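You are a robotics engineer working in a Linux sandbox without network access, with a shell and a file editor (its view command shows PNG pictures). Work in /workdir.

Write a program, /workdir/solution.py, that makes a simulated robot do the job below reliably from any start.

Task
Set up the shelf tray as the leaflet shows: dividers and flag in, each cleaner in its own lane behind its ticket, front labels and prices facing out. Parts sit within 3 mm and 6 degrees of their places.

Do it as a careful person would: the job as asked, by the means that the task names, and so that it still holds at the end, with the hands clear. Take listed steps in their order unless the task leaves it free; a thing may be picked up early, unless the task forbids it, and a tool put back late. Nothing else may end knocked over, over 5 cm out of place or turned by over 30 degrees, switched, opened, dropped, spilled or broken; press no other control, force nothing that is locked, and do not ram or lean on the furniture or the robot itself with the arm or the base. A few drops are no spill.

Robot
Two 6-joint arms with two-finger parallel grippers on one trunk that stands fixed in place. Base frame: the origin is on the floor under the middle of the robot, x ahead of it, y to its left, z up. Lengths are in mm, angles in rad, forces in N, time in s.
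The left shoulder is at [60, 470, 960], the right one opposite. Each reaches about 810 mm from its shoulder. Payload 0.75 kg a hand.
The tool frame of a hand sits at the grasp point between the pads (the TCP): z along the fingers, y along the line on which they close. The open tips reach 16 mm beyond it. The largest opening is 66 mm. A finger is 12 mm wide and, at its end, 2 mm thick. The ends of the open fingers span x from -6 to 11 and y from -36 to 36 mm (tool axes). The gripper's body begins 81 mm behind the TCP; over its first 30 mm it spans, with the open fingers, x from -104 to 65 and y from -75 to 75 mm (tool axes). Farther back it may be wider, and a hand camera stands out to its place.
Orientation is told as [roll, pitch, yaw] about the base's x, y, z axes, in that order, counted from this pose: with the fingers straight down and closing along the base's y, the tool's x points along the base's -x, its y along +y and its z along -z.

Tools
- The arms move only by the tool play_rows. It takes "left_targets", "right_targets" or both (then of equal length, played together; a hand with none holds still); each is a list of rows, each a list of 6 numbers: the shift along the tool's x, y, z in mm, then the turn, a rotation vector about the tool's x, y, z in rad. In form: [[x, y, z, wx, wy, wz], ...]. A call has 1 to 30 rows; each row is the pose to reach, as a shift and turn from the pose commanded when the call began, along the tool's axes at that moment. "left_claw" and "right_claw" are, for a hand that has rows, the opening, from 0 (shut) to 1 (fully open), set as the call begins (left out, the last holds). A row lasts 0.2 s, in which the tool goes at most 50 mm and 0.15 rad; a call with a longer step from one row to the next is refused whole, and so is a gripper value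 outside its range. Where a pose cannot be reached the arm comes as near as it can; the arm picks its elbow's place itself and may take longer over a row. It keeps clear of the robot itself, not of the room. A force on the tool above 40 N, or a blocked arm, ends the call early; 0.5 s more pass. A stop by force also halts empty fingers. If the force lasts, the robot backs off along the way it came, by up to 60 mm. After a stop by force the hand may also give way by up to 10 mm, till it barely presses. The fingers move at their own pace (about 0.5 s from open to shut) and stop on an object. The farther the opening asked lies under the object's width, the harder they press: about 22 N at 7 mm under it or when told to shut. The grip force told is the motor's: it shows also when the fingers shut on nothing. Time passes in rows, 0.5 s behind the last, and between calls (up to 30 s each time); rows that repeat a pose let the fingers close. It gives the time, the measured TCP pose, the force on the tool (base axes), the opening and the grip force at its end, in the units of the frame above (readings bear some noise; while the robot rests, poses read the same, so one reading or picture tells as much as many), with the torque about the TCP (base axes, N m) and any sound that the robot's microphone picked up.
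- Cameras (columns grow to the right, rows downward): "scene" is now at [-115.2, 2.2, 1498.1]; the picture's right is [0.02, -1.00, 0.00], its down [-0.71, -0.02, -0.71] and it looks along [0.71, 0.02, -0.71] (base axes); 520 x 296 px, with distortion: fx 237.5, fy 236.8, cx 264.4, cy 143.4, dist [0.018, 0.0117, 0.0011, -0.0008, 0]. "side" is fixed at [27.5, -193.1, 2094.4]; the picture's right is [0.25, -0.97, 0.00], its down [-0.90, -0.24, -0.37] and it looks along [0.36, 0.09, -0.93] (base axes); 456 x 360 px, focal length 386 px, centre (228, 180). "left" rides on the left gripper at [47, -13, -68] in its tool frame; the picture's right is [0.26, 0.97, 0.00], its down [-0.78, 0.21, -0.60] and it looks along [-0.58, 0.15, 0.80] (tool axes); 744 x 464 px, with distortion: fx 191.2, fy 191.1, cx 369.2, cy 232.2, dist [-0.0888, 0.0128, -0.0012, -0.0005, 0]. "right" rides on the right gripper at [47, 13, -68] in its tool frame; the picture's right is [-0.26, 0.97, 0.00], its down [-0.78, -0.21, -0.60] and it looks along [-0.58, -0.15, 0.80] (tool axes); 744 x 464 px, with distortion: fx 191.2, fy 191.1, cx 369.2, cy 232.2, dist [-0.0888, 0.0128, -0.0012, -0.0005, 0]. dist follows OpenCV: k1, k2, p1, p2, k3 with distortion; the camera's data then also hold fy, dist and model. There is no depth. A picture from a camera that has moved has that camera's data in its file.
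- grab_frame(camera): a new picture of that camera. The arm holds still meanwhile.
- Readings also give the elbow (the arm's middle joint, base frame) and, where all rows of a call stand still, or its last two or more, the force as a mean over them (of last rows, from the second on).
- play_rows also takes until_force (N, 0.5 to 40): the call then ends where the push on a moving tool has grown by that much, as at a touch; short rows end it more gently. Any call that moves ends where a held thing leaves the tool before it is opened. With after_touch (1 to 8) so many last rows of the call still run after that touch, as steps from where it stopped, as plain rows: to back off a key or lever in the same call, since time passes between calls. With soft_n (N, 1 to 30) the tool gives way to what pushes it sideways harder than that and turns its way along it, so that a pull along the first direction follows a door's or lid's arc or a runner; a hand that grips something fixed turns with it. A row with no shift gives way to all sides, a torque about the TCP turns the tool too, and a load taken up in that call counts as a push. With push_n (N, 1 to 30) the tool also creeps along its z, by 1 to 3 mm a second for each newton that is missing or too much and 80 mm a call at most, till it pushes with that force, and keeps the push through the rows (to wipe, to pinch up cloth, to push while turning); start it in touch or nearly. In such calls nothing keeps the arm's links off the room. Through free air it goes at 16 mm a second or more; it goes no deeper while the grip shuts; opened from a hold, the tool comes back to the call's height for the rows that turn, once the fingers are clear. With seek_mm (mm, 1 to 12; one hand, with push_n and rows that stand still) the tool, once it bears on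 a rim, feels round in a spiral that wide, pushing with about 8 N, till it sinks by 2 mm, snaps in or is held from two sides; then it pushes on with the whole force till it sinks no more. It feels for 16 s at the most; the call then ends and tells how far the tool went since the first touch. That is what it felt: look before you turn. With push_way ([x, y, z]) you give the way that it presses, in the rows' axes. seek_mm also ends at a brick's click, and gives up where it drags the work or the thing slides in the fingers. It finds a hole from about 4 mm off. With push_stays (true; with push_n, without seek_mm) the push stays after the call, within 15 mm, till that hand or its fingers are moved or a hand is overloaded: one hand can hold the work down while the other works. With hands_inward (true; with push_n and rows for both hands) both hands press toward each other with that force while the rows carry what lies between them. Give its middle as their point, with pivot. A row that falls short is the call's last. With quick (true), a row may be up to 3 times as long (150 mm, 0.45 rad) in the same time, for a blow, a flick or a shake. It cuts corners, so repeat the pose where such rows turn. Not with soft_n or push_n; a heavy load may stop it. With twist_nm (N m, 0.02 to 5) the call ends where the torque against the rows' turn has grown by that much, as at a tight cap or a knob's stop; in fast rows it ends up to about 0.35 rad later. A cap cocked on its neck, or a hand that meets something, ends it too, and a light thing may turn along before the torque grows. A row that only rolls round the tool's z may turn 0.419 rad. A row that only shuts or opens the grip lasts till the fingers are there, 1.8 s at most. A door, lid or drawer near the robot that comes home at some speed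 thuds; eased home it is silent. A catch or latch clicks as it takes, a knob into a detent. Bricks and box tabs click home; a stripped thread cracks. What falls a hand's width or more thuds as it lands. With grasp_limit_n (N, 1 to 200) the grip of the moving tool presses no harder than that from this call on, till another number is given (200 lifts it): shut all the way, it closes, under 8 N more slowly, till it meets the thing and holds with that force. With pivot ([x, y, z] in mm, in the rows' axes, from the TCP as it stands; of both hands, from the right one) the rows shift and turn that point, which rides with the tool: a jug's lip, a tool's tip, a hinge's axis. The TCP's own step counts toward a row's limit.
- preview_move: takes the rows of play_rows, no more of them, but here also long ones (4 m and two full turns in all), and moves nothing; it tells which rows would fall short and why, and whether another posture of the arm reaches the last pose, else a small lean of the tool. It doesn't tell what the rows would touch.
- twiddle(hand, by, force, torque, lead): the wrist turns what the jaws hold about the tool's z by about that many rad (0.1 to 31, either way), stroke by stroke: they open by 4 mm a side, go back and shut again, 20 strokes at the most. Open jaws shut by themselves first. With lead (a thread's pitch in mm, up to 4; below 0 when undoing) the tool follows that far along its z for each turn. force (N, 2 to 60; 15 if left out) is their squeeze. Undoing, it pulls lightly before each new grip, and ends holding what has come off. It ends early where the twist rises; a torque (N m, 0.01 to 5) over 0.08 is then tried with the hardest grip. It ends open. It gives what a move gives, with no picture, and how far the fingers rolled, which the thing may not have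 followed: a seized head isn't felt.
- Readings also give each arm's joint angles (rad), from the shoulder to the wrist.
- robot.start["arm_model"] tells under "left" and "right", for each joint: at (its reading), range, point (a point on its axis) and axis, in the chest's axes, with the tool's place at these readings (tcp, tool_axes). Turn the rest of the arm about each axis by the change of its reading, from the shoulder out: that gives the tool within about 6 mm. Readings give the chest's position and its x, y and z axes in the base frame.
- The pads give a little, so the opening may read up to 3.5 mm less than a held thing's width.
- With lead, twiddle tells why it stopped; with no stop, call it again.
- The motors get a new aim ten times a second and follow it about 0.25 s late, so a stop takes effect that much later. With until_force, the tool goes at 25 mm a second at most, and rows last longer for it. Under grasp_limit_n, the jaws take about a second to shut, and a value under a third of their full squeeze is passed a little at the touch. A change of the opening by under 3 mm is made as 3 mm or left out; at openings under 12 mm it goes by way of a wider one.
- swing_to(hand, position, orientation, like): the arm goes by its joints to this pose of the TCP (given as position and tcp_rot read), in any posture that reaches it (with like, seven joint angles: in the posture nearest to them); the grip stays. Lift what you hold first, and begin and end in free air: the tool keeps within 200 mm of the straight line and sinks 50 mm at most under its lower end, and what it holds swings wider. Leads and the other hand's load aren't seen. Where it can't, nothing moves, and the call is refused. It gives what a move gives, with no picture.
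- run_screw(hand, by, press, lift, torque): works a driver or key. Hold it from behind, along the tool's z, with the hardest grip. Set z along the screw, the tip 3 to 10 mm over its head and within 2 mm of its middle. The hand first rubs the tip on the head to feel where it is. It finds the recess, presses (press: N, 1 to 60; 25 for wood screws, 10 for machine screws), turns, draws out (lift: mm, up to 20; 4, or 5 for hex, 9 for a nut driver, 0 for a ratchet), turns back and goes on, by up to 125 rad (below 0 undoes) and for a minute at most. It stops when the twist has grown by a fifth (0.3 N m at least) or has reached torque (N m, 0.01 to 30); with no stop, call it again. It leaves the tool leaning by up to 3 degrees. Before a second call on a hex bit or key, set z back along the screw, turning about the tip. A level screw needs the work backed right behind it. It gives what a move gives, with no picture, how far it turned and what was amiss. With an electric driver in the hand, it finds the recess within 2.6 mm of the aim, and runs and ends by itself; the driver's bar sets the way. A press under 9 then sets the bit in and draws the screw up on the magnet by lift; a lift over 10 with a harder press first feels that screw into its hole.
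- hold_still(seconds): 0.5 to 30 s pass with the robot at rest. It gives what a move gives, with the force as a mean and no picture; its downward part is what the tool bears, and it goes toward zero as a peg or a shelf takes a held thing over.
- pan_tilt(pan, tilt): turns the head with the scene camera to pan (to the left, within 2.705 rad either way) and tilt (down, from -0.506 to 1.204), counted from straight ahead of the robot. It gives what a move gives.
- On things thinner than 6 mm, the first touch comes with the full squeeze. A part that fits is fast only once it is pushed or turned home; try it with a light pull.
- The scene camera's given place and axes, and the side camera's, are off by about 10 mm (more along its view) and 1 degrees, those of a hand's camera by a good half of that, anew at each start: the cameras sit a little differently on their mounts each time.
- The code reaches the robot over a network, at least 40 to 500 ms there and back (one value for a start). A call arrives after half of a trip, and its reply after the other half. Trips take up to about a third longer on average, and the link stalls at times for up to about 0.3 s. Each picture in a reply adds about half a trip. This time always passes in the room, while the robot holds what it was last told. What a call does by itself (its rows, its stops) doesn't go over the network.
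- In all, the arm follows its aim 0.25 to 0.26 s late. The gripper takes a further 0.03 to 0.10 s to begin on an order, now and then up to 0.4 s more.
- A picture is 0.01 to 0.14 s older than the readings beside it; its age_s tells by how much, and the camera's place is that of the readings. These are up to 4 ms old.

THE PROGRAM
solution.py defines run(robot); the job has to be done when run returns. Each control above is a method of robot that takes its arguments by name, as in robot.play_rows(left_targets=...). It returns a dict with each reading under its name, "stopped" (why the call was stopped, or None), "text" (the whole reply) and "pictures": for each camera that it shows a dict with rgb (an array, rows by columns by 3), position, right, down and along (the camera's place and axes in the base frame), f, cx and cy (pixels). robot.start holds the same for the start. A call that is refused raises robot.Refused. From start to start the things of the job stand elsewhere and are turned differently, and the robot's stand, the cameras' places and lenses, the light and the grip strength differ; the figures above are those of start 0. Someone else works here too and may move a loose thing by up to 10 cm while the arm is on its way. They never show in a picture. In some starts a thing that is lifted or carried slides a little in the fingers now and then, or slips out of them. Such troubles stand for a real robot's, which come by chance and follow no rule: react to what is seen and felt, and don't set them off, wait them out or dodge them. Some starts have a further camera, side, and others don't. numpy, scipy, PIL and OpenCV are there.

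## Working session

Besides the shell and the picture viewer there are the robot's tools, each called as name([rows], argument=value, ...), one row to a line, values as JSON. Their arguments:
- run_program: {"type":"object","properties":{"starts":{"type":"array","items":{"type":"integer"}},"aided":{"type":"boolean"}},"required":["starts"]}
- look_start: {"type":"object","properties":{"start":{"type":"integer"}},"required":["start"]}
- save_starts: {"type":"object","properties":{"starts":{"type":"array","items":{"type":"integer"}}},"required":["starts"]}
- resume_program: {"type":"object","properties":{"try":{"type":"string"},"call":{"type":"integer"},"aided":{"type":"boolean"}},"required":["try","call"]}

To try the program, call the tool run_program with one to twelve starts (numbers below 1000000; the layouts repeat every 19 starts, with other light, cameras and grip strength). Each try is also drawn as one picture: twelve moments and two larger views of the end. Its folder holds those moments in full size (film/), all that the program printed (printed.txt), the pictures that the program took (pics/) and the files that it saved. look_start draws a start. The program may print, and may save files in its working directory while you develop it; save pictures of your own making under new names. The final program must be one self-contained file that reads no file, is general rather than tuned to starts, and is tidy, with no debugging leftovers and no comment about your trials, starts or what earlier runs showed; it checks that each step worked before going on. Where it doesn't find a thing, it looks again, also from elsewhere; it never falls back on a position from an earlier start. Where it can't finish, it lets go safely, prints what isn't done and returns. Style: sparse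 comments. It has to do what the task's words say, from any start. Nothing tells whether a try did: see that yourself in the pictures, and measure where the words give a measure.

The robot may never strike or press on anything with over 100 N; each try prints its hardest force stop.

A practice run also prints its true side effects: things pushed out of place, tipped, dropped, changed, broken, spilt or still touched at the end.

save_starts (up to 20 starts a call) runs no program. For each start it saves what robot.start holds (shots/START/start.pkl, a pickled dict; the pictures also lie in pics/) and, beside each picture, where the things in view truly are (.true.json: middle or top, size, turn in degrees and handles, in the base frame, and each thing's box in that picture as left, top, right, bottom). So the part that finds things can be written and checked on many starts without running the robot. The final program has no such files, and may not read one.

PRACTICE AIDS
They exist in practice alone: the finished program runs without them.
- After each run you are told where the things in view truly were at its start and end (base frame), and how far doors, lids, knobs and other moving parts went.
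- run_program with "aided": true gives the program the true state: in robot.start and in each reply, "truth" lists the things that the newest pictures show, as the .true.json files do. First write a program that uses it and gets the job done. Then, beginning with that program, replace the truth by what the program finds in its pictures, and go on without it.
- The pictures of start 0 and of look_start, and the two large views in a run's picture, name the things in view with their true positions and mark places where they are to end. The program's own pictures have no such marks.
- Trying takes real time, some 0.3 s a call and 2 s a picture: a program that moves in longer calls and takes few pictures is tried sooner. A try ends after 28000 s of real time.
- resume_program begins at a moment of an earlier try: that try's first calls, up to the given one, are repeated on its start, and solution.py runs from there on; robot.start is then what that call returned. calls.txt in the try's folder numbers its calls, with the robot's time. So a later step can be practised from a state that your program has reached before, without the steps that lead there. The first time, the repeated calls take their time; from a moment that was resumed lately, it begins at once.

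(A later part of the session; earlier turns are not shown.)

```bash
cd /workdir && cat src/a_geom.py src/b_solid.py src/c_models.py
```

```text
"""Sets up the shelf tray: dividers, tickets, flag, then the back and the front row of cleaners.

All poses live in one Kalman filter, together with the errors of the arms and camera mounts. Pictures feed it
through edge fits of solid models; the free hand watches while the other one sets a thing down.
"""
import itertools

import cv2
import numpy as np
from scipy.ndimage import gaussian_filter, gaussian_filter1d, maximum_filter1d
from scipy.spatial import ConvexHull

rad = np.radians
UP = np.array([0., 0., 1.])
RNG = np.random.default_rng(1)


# ---------------------------------------------------------------- geometry

def rot(v):
    return cv2.Rodrigues(np.asarray(v, float))[0]


def rotvec(R):
    w = np.array([R[2, 1] - R[1, 2], R[0, 2] - R[2, 0], R[1, 0] - R[0, 1]]) / 2
    s, c = np.linalg.norm(w), (np.trace(R) - 1) / 2
    if s < 1e-6:
        return w if c > 0 else cv2.Rodrigues(np.ascontiguousarray(R))[0].ravel()
    return w * np.arctan2(s, c) / s


def turn(axis, angle):
    i, j = (axis + 1) % 3, (axis + 2) % 3
    R = np.zeros(np.shape(angle) + (3, 3))
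    R[..., axis, axis] = 1
    R[..., i, i] = R[..., j, j] = np.cos(angle)
    R[..., j, i] = np.sin(angle)
    R[..., i, j] = -np.sin(angle)
    return R


def frame(p=(0, 0, 0), R=np.eye(3)):
    T = np.zeros(np.broadcast_shapes(np.shape(p)[:-1], R.shape[:-2]) + (4, 4))
    T[..., :3, :3], T[..., :3, 3], T[..., 3, 3] = R, p, 1
    return T


def inv(T):
    return np.linalg.inv(T)


def put(T, P):
    P = np.asarray(P, float)
    return P @ np.swapaxes(T[..., :3, :3], -1, -2) + (T[..., :3, 3] if P.ndim == 1 else T[..., None, :3, 3])


def step(x):
    return frame(x[:3], rot(x[3:]))


def unstep(T):
    return np.r_[T[:3, 3], rotvec(T[:3, :3])]


def adjoint(T):
    R = T[:3, :3]
    return np.block([[R, np.cross(T[:3, 3], R.T).T], [np.zeros((3, 3)), R]])


def norm(v):
    return np.linalg.norm(v, axis=-1)


def unit(v):
    return v / np.maximum(norm(v), 1e-12)[..., None]


def wrap(a):
    return (a + np.pi) % (2 * np.pi) - np.pi


def heading(T):
    return np.arctan2(T[1, 0] - T[0, 1], T[0, 0] + T[1, 1])


def lean(T):
    return np.arccos(np.clip(T[2, 2], -1, 1))


def upright(x, y, z, yaw=0.):
    return frame((x, y, z), turn(2, yaw))


def spread(mm, deg):
    return np.r_[np.broadcast_to(mm, 3), rad(np.broadcast_to(deg, 3))]


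# ---------------------------------------------------------------- arm kinematics

SHOULDER = {'left': np.array([60., 470, 960]), 'right': np.array([60., -470, 960])}
AXES = (2, 1, 1, 2, 1, 2)
LINKS = np.array([[0, 0, 0], [59.55, 0, 300], [0, 0, 300], [0, 0, 0], [0, 0, 0], [0, 0, 199.8]])
Q_LOW, Q_HIGH = np.array([-2.6, -1.5, .40, -2.7, .22, -2.95]), np.array([2.6, 1.15, 2.8, 2.7, 2.12, 2.95])
DOWN = np.diag([-1., 1, -1])


def chain(side, q):
    """Frames at the six joints, then the tool."""
    T, out = frame(SHOULDER[side]), []
    for k, (axis, link) in enumerate(zip(AXES, LINKS)):
        T = T @ frame(R=turn(axis, q[..., k]))
        out.append(T)
        T = T @ frame(link)
    return out + [T]


def joints(side, T):
    """Joint angles for tool poses; NaN beyond reach."""
    w = T[..., :3, 3] - T[..., :3, 2] * LINKS[5, 2] - SHOULDER[side]
    upper, fore, crank = norm(LINKS[1]), LINKS[2, 2], np.arctan2(LINKS[1, 0], LINKS[1, 2])
    c = (norm(w) ** 2 - upper ** 2 - fore ** 2) / (2 * upper * fore)
    bend = np.arccos(np.where(np.abs(c) <= 1, c, np.nan))
    yaw = np.arctan2(w[..., 1], w[..., 0])
    rise = np.arctan2(norm(w[..., :2]), w[..., 2]) - np.arctan2(fore * np.sin(bend), upper + fore * np.cos(bend))
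    M = turn(1, -rise - bend) @ turn(2, -yaw) @ T[..., :3, :3]
    return np.stack([yaw, rise - crank, bend + crank, np.arctan2(M[..., 1, 2], M[..., 0, 2]),
                     np.arccos(np.clip(M[..., 2, 2], -1, 1)), np.arctan2(M[..., 2, 1], -M[..., 2, 0])], -1)


def slack(q):
    """Distance to the nearest joint limit; negative beyond it."""
    return np.nan_to_num(np.minimum(q - Q_LOW, Q_HIGH - q).min(-1), nan=-1)


def attitude(azimuth, tilt, roll=0.):
    return turn(2, azimuth) @ turn(1, -tilt) @ DOWN @ turn(2, roll)


# ---------------------------------------------------------------- solids

class Shape:
    """Union of convex pieces, each given as (corner points, colour)."""

    def __init__(self, pieces):
        self.hulls = [np.asarray(p, float) for p, _ in pieces]
        self.corners = np.vstack(self.hulls)
        self.colours = np.array([c for _, c in pieces], float)
        self.low, self.high = self.corners.min(0), self.corners.max(0)
        self.middle, self.radius = (self.low + self.high) / 2, norm(self.high - self.low) / 2
        self.pieces, ends, faces, owner, first = [], [], [], [], 0
        for n, (points, _) in enumerate(pieces):
            hull = ConvexHull(points)
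            E = hull.equations
            i, k = np.nonzero(hull.neighbors > np.arange(len(E))[:, None])
            j = hull.neighbors[i, k]
            bent = (E[i, :3] * E[j, :3]).sum(1) < 1 - 1e-7
            i, j, k = i[bent], j[bent], k[bent]
            ends.append(first + np.c_[hull.simplices[i, (k + 1) % 3], hull.simplices[i, (k + 2) % 3]])
            faces.append(np.stack([E[i], E[j]], 1))
            owner.append(np.full(len(i), n))
            self.pieces.append((np.unique(E.round(5), axis=0), hull.min_bound, hull.max_bound))
            first += len(points)
        self.ends, self.faces, self.owner = np.vstack(ends), np.vstack(faces), np.concatenate(owner)

    def outline(self, eye):
        """Edges on the outline of a piece as seen from eye, with their outward directions."""
        front = self.faces[..., :3] @ eye + self.faces[..., 3] > 0
        k = np.flatnonzero(front[:, 0] != front[:, 1])
        A, B = self.corners[self.ends[k, 0]], self.corners[self.ends[k, 1]]
        out = unit(np.cross(A - eye, B - A))
        return k, A, B, out * np.sign((out * self.faces[k, :, :3].sum(1)).sum(1))[:, None]

    def cast(self, eye, rays):
        """Distance to the first hit of each ray, and the piece that it hits."""
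        depth, hit = np.full(len(rays), np.inf), np.full(len(rays), -1)
        slope = 1 / np.where(np.abs(rays) < 1e-9, 1e-9, rays)

        def through(low, high, i):
            a, b = (low - eye) * slope[i], (high - eye) * slope[i]
            return i[np.maximum(a, b).min(1) > np.maximum(np.minimum(a, b).max(1), 0)]

        near = through(self.low, self.high, np.arange(len(rays)))
        for n, (planes, low, high) in enumerate(self.pieces if len(near) else ()):
            i = through(low, high, near)
            if len(i):
                along = rays[i] @ planes[:, :3].T
                t = -(planes[:, :3] @ eye + planes[:, 3]) / np.where(along == 0, 1e-12, along)
                enter = np.where(along < 0, t, 0).max(1)
                ok = (enter < np.where(along >= 0, t, np.inf).min(1)) & (enter < depth[i])
                depth[i[ok]], hit[i[ok]] = enter[ok], n
        return depth, hit

    def distance(self, P, most):
        """Lower bound on the distance of each point, capped at most."""
        d = np.full(len(P), float(most))
        near = np.flatnonzero(((P > self.low - most) & (P < self.high + most)).all(1))
        Q = P[near]
        for planes, low, high in self.pieces if len(near) else ():
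            boxed = norm(np.maximum(np.maximum(low - Q, Q - high), 0))
            i = np.flatnonzero(boxed < most)
            inside = (Q[i] @ planes[:, :3].T + planes[:, 3]).max(1)
            d[near[i]] = np.minimum(d[near[i]], np.where(boxed[i] > 0, np.maximum(inside, boxed[i]), inside))
        return d

    def skin(self, pitch):
        """Points spread over the surface."""
        found = []
        for V in self.hulls:
            for a, b, c in V[ConvexHull(V).simplices]:
                m = int(max(norm(a - b), norm(b - c), norm(c - a)) / pitch * 2) + 1
                s, t = np.triu_indices(m + 1)
                found.append(a + np.outer(s, b - a) / m + np.outer(m - t, c - a) / m)
        P = np.vstack(found)
        P = P[np.argsort(-norm(P - self.middle))]
        return P[np.unique(np.floor(P / pitch), axis=0, return_index=True)[1]]


def box(x, y, z, colour):
    return np.array(list(itertools.product(x, y, z)), float), colour


def ring(z, depth, width, y, power, n=32):
    a = np.arange(n) * 2 * np.pi / n
    c, s = np.cos(a), np.sin(a)
    r = (np.abs(c) ** power + np.abs(s) ** power) ** (-1 / power)
    return np.c_[depth * r * c, y + width * r * s, np.full(n, z)]


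def loft(rows, colour):
    rings = [ring(*row) for row in rows]
    return [(np.vstack(pair), colour) for pair in zip(rings, rings[1:])]


def surface(rows, angle, z):
    """Points of a loft at some bearings and heights."""
    depth, width, y, power = (np.interp(z, [row[0] for row in rows], [row[k] for row in rows]) for k in (1, 2, 3, 4))
    c, s = np.cos(angle), np.sin(angle)
    r = (np.abs(c) ** power + np.abs(s) ** power) ** (-1 / power)
    return np.stack(np.broadcast_arrays(depth * r * c, y + width * r * s, z), -1)


def sticker(rows, side, y, z, colour):
    """A label on the front (side -1) or the back (side 1) of a loft."""
    Y, Z = (a.ravel() for a in np.meshgrid(np.linspace(*y, 7), z))
    depth, width, mid, power = (np.interp(Z, [row[0] for row in rows], [row[k] for row in rows]) for k in (1, 2, 3, 4))
    X = max(row[1] for row in rows if row[0] > z[0] - 12) * (1 - np.abs((Y - mid) / width) ** power) ** (1 / power)
    return np.c_[side * (X + .3), Y, Z], colour


# ---------------------------------------------------------------- the things (x ahead, y left, origin under the middle)

TABLE_Z = 876.
TABLE, GREY, PALE, SLATE, SHADE = (65, 72, 82), (120, 125, 128), (185, 188, 190), (80, 90, 102), (30, 33, 38)
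WHITE, BLACK, CARD, UNSEEN = (145, 147, 146), (36, 36, 38), (135, 100, 70), (np.nan,) * 3
SLOTS, LANES = (79.2, 7.2, -95.), (121.3, 43.2, -43.7, -129.)
POCKET_X, SOCKET_X, FLOOR_Z, FRONT_Z, BACK_Z, SOCKET_Z = -80.6, 82., 12., 28., 40., 47.7
DIVIDER_SEATS, TICKET_SEATS = [(-50, y) for y in (-118, -158, -198)], [(x, y) for x in (-60, -105) for y in (10, -61)]


def tray_pieces():
    pieces = [box((-90.6, 90.6), (-167.1, 167.1), (3.5, FLOOR_Z), GREY),
              box((-74, -61.8), (-161.6, 161.6), (FLOOR_Z, FRONT_Z + .3), SLATE),
              box((62.6, 74.2), (-161.6, 161.6), (FLOOR_Z, BACK_Z), SLATE),
              box((SOCKET_X - 5.8, SOCKET_X + 5.8), (-9.4, 9.4), (FLOOR_Z, SOCKET_Z), SLATE),
              box((SOCKET_X - 3, SOCKET_X + 2.2), (-6.6, 6.6), (40, SOCKET_Z + .1), SHADE)]
    for s in (-1, 1):
        pieces += [box((-74.3, 74.3), (161.6 * s, 165.4 * s), (FLOOR_Z, 56.8), GREY),
                   box((-74.3, 74.3), (161.6 * s, 165.4 * s), (56.8, 57), PALE)]
    for y in LANES:
        pieces += [box((-85.5, -74), (y - 32.9, y + 32.9), (FLOOR_Z, FRONT_Z - .4), SLATE),
                   box((POCKET_X - 2.7, POCKET_X + 2.5), (y - 30.5, y + 30.5), (20, FRONT_Z - .3), SHADE)]
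    for y in SLOTS:
        pieces += [box((-71.5, -61.7), (y - 2.7, y + 2.7), (FLOOR_Z, FRONT_Z + .4), SHADE),
                   box((62.5, 70.5), (y - 2.7, y + 2.7), (FLOOR_Z, BACK_Z + .1), SHADE)]
    return pieces


def holder_pieces():
    return ([box((-123.6, 25), (-218, 46.4), (0, 8), BLACK), box((-5, 5), (-9.5, 9.5), (8, 41), BLACK)]
            + [box((x - 73.3, x + 73.3), (y - 4.2, y + 4.2), (8, 25.5), BLACK) for x, y in DIVIDER_SEATS]
            + [box((x - 4.2, x + 4.2), (y - 33, y + 33), (8, 24.5), BLACK) for x, y in TICKET_SEATS])


def carton_pieces():
    return ([box((-89.7, 89.7), (-174.7, 174.7), (0, 4), (85, 62, 45))]
            + [box((s * 89.7, s * 87), (-174.7, 174.7), (0, 36), CARD) for s in (-1, 1)]
            + [box((-89.7, 89.7), (s * 174.7, s * 172), (0, 36), CARD) for s in (-1, 1)])


def divider_pieces():
    return [box((-71, 71), (-2, 2), (0, 64.8), WHITE), box((-71, 71), (-2, 2), (64.8, 65), PALE)]


def ticket_pieces(colour):
    return [box((-2, 2), (-30, 30), (0, 50), colour), box((-2.2, -2), (-27.2, 27.2), (20.7, 45.4), (170, 170, 165))]


def flag_pieces():
    return [box((-3, 3), (-6.3, 6.3), (0, 179), (175, 177, 176)), box((-2, 2), (-44, 44), (179, 235), (190, 40, 35))]


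def bottle_pieces(kind):
    rows, (low, high, wide, narrow, y) = kind['rows'], kind['cap']
    body, cap, label = kind['colours']
    pieces = loft(rows, body) + loft([(low, wide, wide, y, 2), (high, narrow, narrow, y, 2)], cap)
    return pieces + [sticker(rows, side, *place, label) for side, place in zip((-1, 1), kind['labels'])] + kind['more']


# rows: height, half depth, half width, y of the middle, squareness; cap: from, to, radii, y; places: back, front
CLEANERS = {
    'toilet cleaner': dict(
        rows=[(0, 15.7, 29.4, 0, 3.3), (5, 17.8, 32, 0, 3.3), (40, 18.1, 33.7, 0, 3.3), (85, 17.1, 34, .9, 3.3),
              (96.3, 16.2, 28.7, 6.1, 3.3), (115, 14.8, 18.8, 17.4, 2.2), (128.3, 12.2, 12.1, 17.3, 2)],
        cap=(128.3, 139.6, 12.2, 11.7, 16.7), labels=[((-15, 28.5), (10.2, 93.4)), ((-14.4, 27.5), (11.8, 91.1))],
        colours=[(28, 55, 59), (142, 126, 100), (76, 102, 80)], places=(21, -34),
        more=[(np.vstack([ring(139.6, 7, 7, 16.7, 2, 8), ring(157, 5, 7, 4, 2, 8)]), UNSEEN)]),
    'bathroom cleaner': dict(
        rows=[(0, 12.7, 23.2, 0, 3.3), (5, 16.5, 27.2, 0, 3.3), (20, 16.4, 26.6, 0, 3.3), (68.5, 16, 24.4, 0, 3.3),
              (120, 16.2, 26.3, 0, 3.3), (140, 16.2, 27.7, 0, 3.3), (149.2, 14.5, 19.9, 0, 2.4), (154, 11.9, 11.9, 0, 2)],
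        cap=(154, 178.6, 13.1, 11.9, 0), labels=[((-19.1, 19.1), (29.6, 119.8)), ((-18.4, 18.4), (31.3, 117.8))],
        colours=[(185, 125, 18), (78, 50, 42), (145, 162, 80)], places=(20.5, -34.5), more=[]),
    'floor cleaner': dict(
        rows=[(0, 15.2, 32.2, 0, 4.2), (6, 20.1, 37.2, 0, 4.2), (20, 21.3, 42.8, 0, 4.2), (139, 21.1, 43, -.2, 4.2),
              (153.4, 19.8, 36.2, 2.6, 3.5), (161.8, 17.4, 24.7, 4.2, 2.2), (166.3, 12, 12.5, 3.7, 2)],
        cap=(166.3, 186.2, 11.7, 10.8, 3.7), labels=[((-11.7, 36), (23.7, 124.5)), ((-11.7, 35.2), (25.1, 122.2))],
        colours=[(155, 146, 188), (70, 105, 38), (165, 162, 135)], places=(24, -33), more=[]),
    'bleach': dict(
        rows=[(z, r, r, 0, 2) for z, r in ((0, 20), (3, 23.7), (9, 26.1), (69, 26.1), (75, 24.9), (83, 21), (99, 25.9),
                                           (115, 25.1), (126.3, 20.3), (137.2, 11))],
        cap=(137.2, 151.7, 10.8, 10.5, 0), labels=[], colours=[(125, 168, 145), (38, 38, 42), None], places=(30.5, -30),
        more=loft([(z, 26.3, 26.3, 0, 2) for z in (18.1, 64.5)], (160, 157, 145)))}
# Label artwork: half of the bearings that it spans, heights, ground colour, marks (bearings, heights, colour)
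PRINT = {
    'toilet cleaner': (60, (12, 92), (11, 40, 46), [
        (132, 206, 10, 93, (62, 85, 64)), (144, 198, 68, 87, (102, 107, 90)), (142, 198, 34, 50, (33, 53, 44)),
        (132, 206, 22, 33, (57, 46, 34)), (336, 406, 11, 91, (70, 87, 70)), (345, 397, 22, 40, (108, 107, 109))]),
    'bathroom cleaner': (33, (34, 116), (130, 137, 66), [
        (158, 203, 91, 112, (188, 164, 85)), (145, 214, 67, 82, (102, 102, 51)), (152, 208, 41, 48, (110, 112, 56)),
        (338, 384, 109, 114, (109, 109, 58)), (330, 392, 43, 62, (159, 157, 151)), (328, 392, 33, 41, (110, 111, 54))]),
    'floor cleaner': (50, (26, 122), (148, 138, 160), [
        (136, 196, 24, 124, (155, 148, 128)), (144, 188, 97, 119, (119, 107, 102)), (152, 180, 55, 80, (101, 115, 66)),
        (199, 221, 46, 118, (75, 70, 80)), (320, 344, 46, 118, (75, 70, 80)), (346, 404, 25, 122, (148, 141, 125))]),
    'bleach': (90, (24, 56), (148, 142, 132), [
        (136, 224, 45, 51, (97, 101, 90)), (151, 208, 32, 38, (126, 113, 94)), (165, 194, 24, 28, (106, 108, 97)),
        (274, 309, 24, 54, (119, 117, 108)), (318, 352, 36, 45, (98, 101, 91)), (372, 414, 33, 48, (88, 87, 90)),
        (72, 128, 24, 42, (131, 129, 119)), (75, 128, 48, 52, (104, 106, 96))])}
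TICKETS = {'teal': (20, 85, 90), 'yellow': (215, 160, 25), 'purple': (135, 100, 195), 'green': (110, 185, 130)}


def finger_pieces(s):
    def section(z, x, y):
        return box(x, (y[0] * s, y[1] * s), (z,), None)[0]

    tip = [section(16, (-1.2, 8.2), (0, 2)), section(-27, (17.1,), (3.4, 19.8)), section(-47, (-23.7,), (6.1, 20))]
    root = [section(-25, (-12, 16.8), (5, 19)), section(-41, (-17, 22), (6.5, 32)),
            section(-53, (-24, 22), (6.5, 33)), section(-76, (-20, 22), (7, 28))]
    return [(np.vstack(tip), BLACK), (np.vstack(root), UNSEEN)]


def hand_pieces():
    return [box((-30, 30), (-75, 75), (-111, -78), UNSEEN), box((-104, -20), (-25, 25), (-135, -81), UNSEEN),
            box((20, 65), (-30, 30), (-111, -81), UNSEEN), box((35, 60), (-26, 26), (-81, -60), UNSEEN),
            box((-32, 32), (-35, 35), (-200, -111), UNSEEN)]
```

```bash
cd /workdir && cat src/d_filter.py src/e_vision.py src/f_search.py
```

```text
# ---------------------------------------------------------------- filter

class Belief:
    """Joint covariance of the small errors of all nodes."""

    def __init__(self):
        self.P, self.nodes = np.zeros((0, 0)), []

    def add(self, node, sd):
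        n = len(self.P)
        self.P = np.pad(self.P, (0, len(sd)))
        self.P[n:, n:] = np.diag(np.square(sd))
        self.nodes.append(node)
        return slice(n, len(self.P))

    def save(self):
        return [node.state for node in self.nodes]

    def load(self, states, change=None):
        for node, state in zip(self.nodes, states):
            node.state = state
            if change is not None:
                node.nudge(change[node.part])

    def absorb(self, J, H, b):
        """Takes in a measurement of J x with information H and gradient b."""
        G = self.P @ J.T @ inv(np.eye(len(J)) + H @ J @ self.P @ J.T)
        self.load(self.save(), G @ b)
        self.P = self.P - G @ H @ J @ self.P
        self.P = (self.P + self.P.T) / 2


class Node:
    """A frame with an uncertain pose on its parent."""

    def __init__(self, belief, parent, T, sd):
        self.belief, self.parent, self.state = belief, parent, T
        self.part = belief.add(self, sd) if belief else None

    def pose(self):
        return self.parent.pose() @ self.state if self.parent else self.state

    def jacobian(self):
        J = self.parent.jacobian() if self.parent else np.zeros((6, len(self.belief.P)))
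        J[:, self.part] += adjoint(self.pose())
        return J

    def against(self, other):
        """Jacobian of this node's pose relative to another, in its own axes."""
        return adjoint(inv(self.pose())) @ (self.jacobian() - (other.jacobian() if other else 0))

    def doubt(self, other):
        J = self.against(other)
        return J @ self.belief.P @ J.T

    def nudge(self, x):
        self.state = self.state @ step(x)

    def loosen(self, sd, axes=np.eye(4)):
        A = adjoint(axes) * sd
        self.belief.P[self.part, self.part] += A @ A.T

    def reset(self, parent, T, sd=0, axes=np.eye(4)):
        self.parent, self.state = parent, T
        self.belief.P[self.part] = self.belief.P[:, self.part] = 0
        self.loosen(sd, axes)

    def pass_to(self, parent):
        A = np.eye(len(self.belief.P))
        A[self.part] = self.against(parent)
        self.belief.P = A @ self.belief.P @ A.T
        self.state, self.parent = (inv(parent.pose()) if parent else np.eye(4)) @ self.pose(), parent

    def pin(self, T, sd):
        """Takes in that the pose on the parent is T, to within sd."""
        H = np.diag(1 / np.square(sd))
        self.belief.absorb(self.against(self.parent), H, H @ unstep(inv(self.state) @ T))


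class Body(Node):
    need = .5

    def __init__(self, belief, name, shape, parent=None, T=np.eye(4), sd=np.zeros(6)):
        super().__init__(belief, parent, T, sd)
        self.name, self.shape = name, shape


# ---------------------------------------------------------------- pictures

OPPONENT = np.array([[.33, .34, .33], [.8, -.8, 0], [.4, .4, -.8]], np.float32).T


def tone(rgb):
    """Log brightness and two chromaticities."""
    v = rgb @ OPPONENT
    level = v[..., :1] + 14
    return np.concatenate([np.log(level), v[..., 1:] / level], -1)


def apart(seen, wanted, light=.42):
    width = .075 + .22 * norm(wanted[..., 1:])
    return (seen - wanted) / np.stack(np.broadcast_arrays(light, width, width), -1)


def unlike(seen, wanted):
    """Distance from a wanted tone, with room for shade."""
    return norm(apart(seen, wanted, np.where(seen[..., 0] < wanted[..., 0], .55, .4)))


def told_pose(picture):
    U, _, V = np.linalg.svd(np.array([picture['right'], picture['down'], picture['along']], float).T)
    return frame(picture['position'], U @ V)


class Shot:
    def __init__(self, picture, camera, things):
        rgb = cv2.GaussianBlur(np.asarray(picture['rgb'], np.float32), (0, 0), .6)
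        few = rgb[::4, ::4].reshape(-1, 3)
        level = few.mean(1)
        pale = few[(level >= np.percentile(level, 70)) & (np.ptp(few, axis=1) < .3 * level) & (few.max(1) < 250)]
        self.rgb = rgb * (130 / np.median(pale if len(pale) > 200 else few + 1, 0)).astype(np.float32)
        self.camera, self.things, self.hands = camera, things, []
        self.f = np.array([picture['f'], picture.get('fy', picture['f'])], float)
        self.centre = np.array([picture['cx'], picture['cy']], float)
        self.dist = np.array(picture.get('dist', np.zeros(5)), float)
        self.size = np.array(rgb.shape[1::-1])

    @property
    def bodies(self):
        return self.hands + self.things

    def pixel(self, P, T=None):
        C = put(inv(self.camera.pose() if T is None else T), P)
        z = np.maximum(C[..., 2], 1e-3)
        x, y = np.clip(C[..., 0] / z, -5, 5), np.clip(C[..., 1] / z, -5, 5)
        r = x * x + y * y
        k1, k2, p1, p2, k3 = self.dist
        d = 1 + r * (k1 + r * (k2 + r * k3))
        uv = np.stack([x * d + 2 * p1 * x * y + p2 * (r + 2 * x * x), y * d + p1 * (r + 2 * y * y) + 2 * p2 * x * y], -1)
        return np.where(((C[..., 2] > 5) & (r < 16))[..., None], uv * self.f + self.centre, -1e3)

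    def inside(self, uv, margin=4):
        return ((uv > margin) & (uv < self.size - 1 - margin)).all(-1)

    def read(self, uv, image=None):
        uv = uv.astype(np.float32)
        return cv2.remap(self.rgb if image is None else image, uv[..., 0], uv[..., 1], cv2.INTER_LINEAR,
                         borderMode=cv2.BORDER_REPLICATE)

    def blind(self):
        """The pixels that the hands cover."""
        mask = np.zeros(self.size[::-1], np.uint8)
        for uv in (self.pixel(put(body.pose(), P)) for body in self.hands for P in body.shape.hulls):
            if (uv[:, 0] > -999).sum() > 2:
                cv2.fillConvexPoly(mask, cv2.convexHull(uv[uv[:, 0] > -999].astype(np.int32)), 1)
        return mask

    def cast(self, P):
        """What the rays through the points P meet first: depth, index of the body, colour."""
        eye = self.camera.pose()[:3, 3]
        rays = unit(P - eye)
        depth, hit, colour = np.full(len(P), np.inf), np.full(len(P), -1), np.tile(np.array(TABLE, float), (len(P), 1))
        for n, body in enumerate(self.bodies):
            T = body.pose()
            t, piece = body.shape.cast(put(inv(T), eye), rays @ T[:3, :3])
            first = t < depth
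            depth[first], hit[first], colour[first] = t[first], n, body.shape.colours[piece[first]]
        return depth, hit, colour


class Outline:
    """Points on the visible outlines of some bodies, with what is expected on either side."""

    def __init__(self, shot, bodies, pitch, most=500):
        eye, parts = shot.camera.pose()[:3, 3], []
        for body in bodies:
            T = body.pose()
            local = put(inv(T), eye)
            k, A, B, out = body.shape.outline(local)
            run = np.r_[0, np.cumsum(norm(unit(A - local) - unit(B - local)) * shot.f[0] / pitch)]
            at = np.arange(.5, run[-1])
            i = np.searchsorted(run, at) - 1
            t = ((at - run[i]) / (run[i + 1] - run[i]))[:, None]
            parts.append((put(T, A[i] + t * (B - A)[i]), out[i] @ T[:3, :3].T, body.shape.colours[body.shape.owner[k[i]]],
                          np.full(len(i), shot.bodies.index(body)), k[i], t))
        self.P, self.out, self.colour, self.body, self.edge, self.t = map(np.concatenate, zip(*parts))
        self.uv = shot.pixel(self.P)
        self.keep(shot.inside(self.uv) & np.isfinite(self.colour[:, 0]))
        J = np.stack([shot.pixel(self.P + .01 * e) - self.uv for e in np.eye(3)], -1) * 100
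        along = unit(np.einsum('nij,nj->ni', J, np.cross(self.P - eye, self.out)))
        self.normal = along[:, ::-1] * [-1, 1]
        self.normal *= np.sign(np.einsum('ni,nij,nj->n', self.normal, J, self.out))[:, None]
        self.gain = np.einsum('ni,nij->nj', self.normal, J)
        aside = self.out * (1.3 / np.maximum(norm(self.gain), .05))[:, None]
        depth, hit, colour = (a.reshape(3, len(aside), *a.shape[1:])
                              for a in shot.cast(np.vstack([self.P - aside, self.P + aside, self.P + 3 * aside])))
        same = (hit == self.body) & (colour == self.colour).all(2)
        front = depth < norm(self.P - eye) - 5 * norm(aside) - 1
        covered = front[1] | front[2] & (hit[2] != self.body) | np.isnan(colour[1, :, 0])
        self.contrast, self.open = apart(tone(np.nan_to_num(colour[1])), tone(self.colour)), hit[1] < 0
        self.keep(same[0] & ~same[1] & ~covered)
        self.keep(np.unique(np.linspace(0, len(self.P) - 1, min(most, len(self.P))).astype(int)))

    def keep(self, which):
        self.__dict__ = {name: value[which] for name, value in self.__dict__.items()}

    def rows(self, T):
        """Outward shift of each point, in pixels, for a small step of the frame T."""
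        g = self.gain @ T[:3, :3]
        return np.hstack([g, np.cross(put(inv(T), self.P), g)])

    def evidence(self, shot, reach):
        """Offsets across the outline; edge strength at each, and how well the colours there agree."""
        d = np.arange(-reach, reach + .25, .5)
        line = self.uv[:, None] + d[:, None] * self.normal[:, None]
        side = (self.normal[:, ::-1] * [-1.3, 1.3])[:, None]
        profile = (shot.read(line) + shot.read(line + side) + shot.read(line - side)) / 3
        strength = 2 * norm(gaussian_filter1d(profile @ OPPONENT, 1.3, axis=1, order=1))
        seen, wanted = np.pad(tone(profile), ((0, 0), (3, 3), (0, 0)), 'edge'), tone(self.colour)[:, None].astype(np.float32)
        D, E = unlike(seen, wanted), apart(seen, wanted)
        agree = (unit(E[:, 6:] - E[:, :-6]) * unit(self.contrast)[:, None]).sum(2)
        sure = np.clip(1.6 * norm(self.contrast) - .4, 0, 1)[:, None]
        gate = .6 * (1 - sure) + sure * np.clip(.2 + agree, 0, 1)
        gate = np.maximum(gate, self.open[:, None] * np.clip(.35 + .7 * (D[:, 6:] - D[:, :-6]), 0, 1))
        return d, strength, np.exp(-D[:, :-6] ** 2 / 6) * gate

    def match(self, shot, width):
        """Offset of the likeliest edge near each point, and the trust in it."""
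        d, G, gate = self.evidence(shot, 2 * width + 3)
        worth = np.tanh(G / 6) ** 2 * gate
        peak = (G[:, 1:-1] >= G[:, :-2]) & (G[:, 1:-1] > G[:, 2:])
        score = (worth * G ** .3 * np.exp(-.5 * (d / (1.5 * width + .5)) ** 2))[:, 1:-1] * peak
        i, k = np.arange(len(G)), score.argmax(1) + 1
        a, b, c = G[i, k - 1], G[i, k], G[i, k + 1]
        return d[k] + .5 * np.clip(.5 * (a - c) / np.minimum(a - 2 * b + c, -1e-6), -1, 1), worth[i, k] * peak[i, k - 1]


def sweep(d, S, J, tries=1200):
    """Cross-entropy search for the x, standard normal beforehand, that maximises the mean of S_i(J_i x)."""
    mean, L, best = np.zeros(J.shape[1]), np.eye(J.shape[1]), np.zeros(J.shape[1])
    rows = np.arange(len(S)) * S.shape[1]
    for _ in range(8):
        w = max(np.sqrt(((J @ L) ** 2).sum(1).mean()) / 2.5, 1.2)
        wide = gaussian_filter1d(maximum_filter1d(S, int(w) * 2 + 1, axis=1), w * .7, axis=1)
        wide[:, 0] = wide[:, -1] = wide.mean(1)
        X = mean + RNG.standard_normal((tries, len(mean))) @ L.T
        X[0] = best
        k = np.clip(((X @ J.T).astype(np.float32) - d[0]) * 2 + .5, 0, len(d) - 1).astype(np.int32)
        top = X[np.argsort(.003 * (X ** 2).sum(1) - wide.ravel()[k + rows].mean(1))[:tries // 25]]
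        best, mean, L = top[0], top.mean(0), np.linalg.cholesky(1.3 * np.cov(top.T) + .03 * L @ L.T)
        if w == 1.2:
            break
    return mean


def settle(shot, node, bodies, before, G, L, fewest):
    """One descent from the present belief: (match, step, information, gradient, middle of the outline, blur)."""
    x, scale, blurs = np.zeros(6), 1., []
    for stage in ('sweep', 'sweep', 1.5, 1., .7):
        node.belief.load(before, G @ x)
        if stage == 'sweep' and blurs and blurs[0] < 3:
            continue
        outline = Outline(shot, bodies, 3, 260 if stage == 'sweep' else 600)
        if len(outline.P) < fewest:
            return None
        A = outline.rows(node.pose()) @ L
        if stage == 'sweep':
            blurs.append(np.percentile(norm(A), 90) * scale)
            if blurs[-1] > 1.2:
                d, strength, gate = outline.evidence(shot, min(70, int(3 * blurs[-1]) + 4))
                x = x + scale * sweep(d, np.tanh(strength / 8) * gate, A * scale)
            scale = min(.35, 4 / blurs[-1] * scale)
            continue
        r, trust = outline.match(shot, stage)
        e = np.zeros(6)
        for _ in range(3):
            w = trust / (1 + ((r - A @ e) / (.6 * stage)) ** 2) ** 2 / (.5 + (.35 * norm(outline.gain)) ** 2)
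            H = (A.T * w) @ A
            e = np.linalg.solve(H + np.eye(6), A.T @ (w * r) - x)
        x, r = x + e, r - A @ e
    expected = np.clip(norm(outline.contrast) - .4, .15, 1)
    met = np.minimum(1, 1.6 * trust) * (np.abs(r) < 1 + .2 * norm(outline.gain))
    return ((expected * met).sum() / (expected.sum() + 2), x, H, H @ x + A.T @ (w * r),
            put(inv(node.pose()), outline.P.mean(0)), blurs[0])


def fit(shot, node, bodies=None, need=.5, fewest=14):
    """Fits the outlines of bodies by moving node. Returns how well they match; None if too little of them is in view.

    The filter takes the result in only if the match is as good as needed.
    """
    belief, found = node.belief, []
    before, J = belief.save(), node.against(shot.camera)
    L = np.linalg.cholesky(J @ belief.P @ J.T + np.diag(spread(.01, .005) ** 2))
    for _ in range(4):
        new = settle(shot, node, bodies or [node], before, belief.P @ J.T @ inv(L).T, L, fewest)
        if new is None:
            break
        again = any(norm(new[1] - old[1]) < .5 and old is best for old in found)
        found.append(new)
        best = max(found, key=lambda f: f[0] - .003 * f[1] @ f[1])
        if again or new[5] < 3 or best[0] > .8:
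            break
    belief.load(before)
    if not found:
        return None
    quality, x, H, pull, middle, _ = best
    if quality < need or x @ x > 45:
        return quality if x @ x <= 45 else 0.
    floor = inv(L) @ adjoint(frame(middle)) * spread(.25, .12)
    soften = inv(np.eye(6) + H @ floor @ floor.T)
    belief.absorb(inv(L) @ J, soften @ H, soften @ pull)
    return quality


# ---------------------------------------------------------------- search

def probes(root, bodies, toward, pitch):
    """Points of some bodies that face a direction, in the root's axes, and their colours."""
    poses = [inv(root.pose()) @ body.pose() for body in bodies]
    P = np.vstack([put(T, body.shape.corners) for T, body in zip(poses, bodies)])
    eye, across = P.mean(0) + 3000 * unit(toward), np.linalg.svd(toward[None])[2][1:]
    flat = (P - P.mean(0)) @ across.T
    u, v = np.meshgrid(*(np.arange(a + pitch / 2, b, pitch) for a, b in zip(flat.min(0), flat.max(0))))
    rays = unit(P.mean(0) + np.c_[u.ravel(), v.ravel()] @ across - eye)
    depth, colour = np.full(len(rays), np.inf), np.full((len(rays), 3), np.nan)
    for T, body in zip(poses, bodies):
        t, piece = body.shape.cast(put(inv(T), eye), rays @ T[:3, :3])
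        first = t < depth
        depth[first], colour[first] = t[first], body.shape.colours[piece[first]]
    seen = np.isfinite(colour[:, 0])
    return eye + rays[seen] * depth[seen, None], colour[seen]


def search(shots, groups, middle, reach, yaws, cell, count):
    """Upright poses at which groups of (points, colour, rival colour, weight) look more like colour than rival."""
    pad = int(max(norm(points[:, :2]).max() for points, *_ in groups) / cell) + 2
    nx, ny = (int(2 * r / cell) + 1 for r in reach)
    x, y = (m - r + cell * np.arange(-pad, n + pad) for m, r, n in zip(middle, reach, (nx, ny)))
    total, layers, masks = np.zeros((len(yaws), nx, ny), np.float32), {}, [shot.blind() for shot in shots]
    for points, colour, rival, weight in groups:
        wanted, votes = tone(np.array([colour, rival], np.float32)), {}
        for point in points:
            level = round(point[2] / 6) * 6
            if level not in layers:
                P = np.stack(np.broadcast_arrays(x[:, None], y, middle[2] + level), -1).reshape(-1, 3)
                pixels = [shot.pixel(P).reshape(len(x), len(y), 2) for shot in shots]
                layers[level] = [(tone(shot.read(uv)), shot.inside(uv, 0) & (shot.read(uv, mask) == 0))
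                                 for shot, uv, mask in zip(shots, pixels, masks)]
            if level not in votes:
                votes[level] = sum(free * (np.exp(-unlike(seen, wanted[0]) ** 2 / 2) - np.exp(-unlike(seen, wanted[1]) ** 2 / 2))
                                   for seen, free in layers[level]).astype(np.float32) * (weight / len(points) / len(shots))
            for layer, (i, j) in zip(total, pad + np.rint((turn(2, yaws) @ point)[:, :2] / cell).astype(int)):
                layer += votes[level][i:i + nx, j:j + ny]
    best, found = total.max(0), []
    for _ in range(count):
        i, j = np.unravel_index(best.argmax(), best.shape)
        found.append((best[i, j], upright(x[i + pad], y[j + pad], middle[2], yaws[total[:, i, j].argmax()])))
        best[np.hypot(x[pad:-pad, None] - x[i + pad], y[pad:-pad] - y[j + pad]) < 30] = -9
    return found


def by_colour(points, colours, most=40):
    groups = []
    for colour in np.unique(colours, axis=0):
        P = points[(colours == colour).all(1)]
        groups.append((P[RNG.permutation(len(P))[:most]], colour, TABLE, np.sqrt(len(P))))
    return [(P, colour, rival, weight / sum(g[3] for g in groups)) for P, colour, rival, weight in groups]


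def read_label(shot, bottle):
    """Evidence that a bottle is truly turned by 0, 2, 4 ... 358 degrees more than believed, from its print."""
    half, (low, high), ground, marks = PRINT[bottle.name]
    A, Z = np.meshgrid(np.arange(0, 360, 2.), np.arange(low, high, 2.))
    wanted = np.tile(np.float32(ground), A.shape + (1,))
    for a, b, bottom, top, colour in marks:
        wanted[((A - a) % 360 <= b - a) & (Z >= bottom) & (Z < top)] = colour
    P, beside = (put(bottle.pose(), surface(CLEANERS[bottle.name]['rows'], rad(A + d), Z).reshape(-1, 3)) for d in (0, 2))
    sight, uv = shot.camera.pose()[:3, 3] - P, shot.pixel(P)
    face = (unit(np.cross(beside - P, bottle.pose()[:3, 2])) * unit(sight)).sum(1)
    seen = np.flatnonzero((face > .25) & shot.inside(uv) & (np.abs((A.ravel() + 90) % 180 - 90) <= half))
    w = np.zeros(len(P))
    if len(seen):
        seen = seen[shot.cast(P[seen])[0] > norm(sight[seen]) - 6]
        w[seen] = 2 * norm(beside - P)[seen] * face[seen] * (shot.f[0] / norm(sight[seen])) ** 2
    if w.sum() < 60:
        return np.zeros(180)
    w, blur = w.reshape(A.shape + (1,)), max(1., norm(sight[seen]).mean() / shot.f[0] * .55)

    def detail(image):
        mean = [gaussian_filter(x, (8, 20, 0), mode=('nearest', 'wrap', 'nearest')) for x in (image * w, w)]
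        rest = (image - mean[0] / (mean[1] + 1e-9)) * (1, 1.5, 1.5)
        return rest / np.sqrt((w * rest ** 2).sum() + 1e-4 * w.sum())

    picture = detail(tone(shot.read(uv.reshape(A.shape + (2,)))))
    wanted = tone(gaussian_filter(wanted, (blur, 2 * blur, 0), mode=('nearest', 'wrap', 'nearest')))
    match = np.zeros(180)
    for k in range(180) if half == 90 else (0, 90):
        match[k] = (w * picture * detail(np.roll(wanted, k, 1))).sum()
    return -min(w.sum() / 25, 30) * np.log(1 - np.clip(match, 0, .9) ** 2)
```

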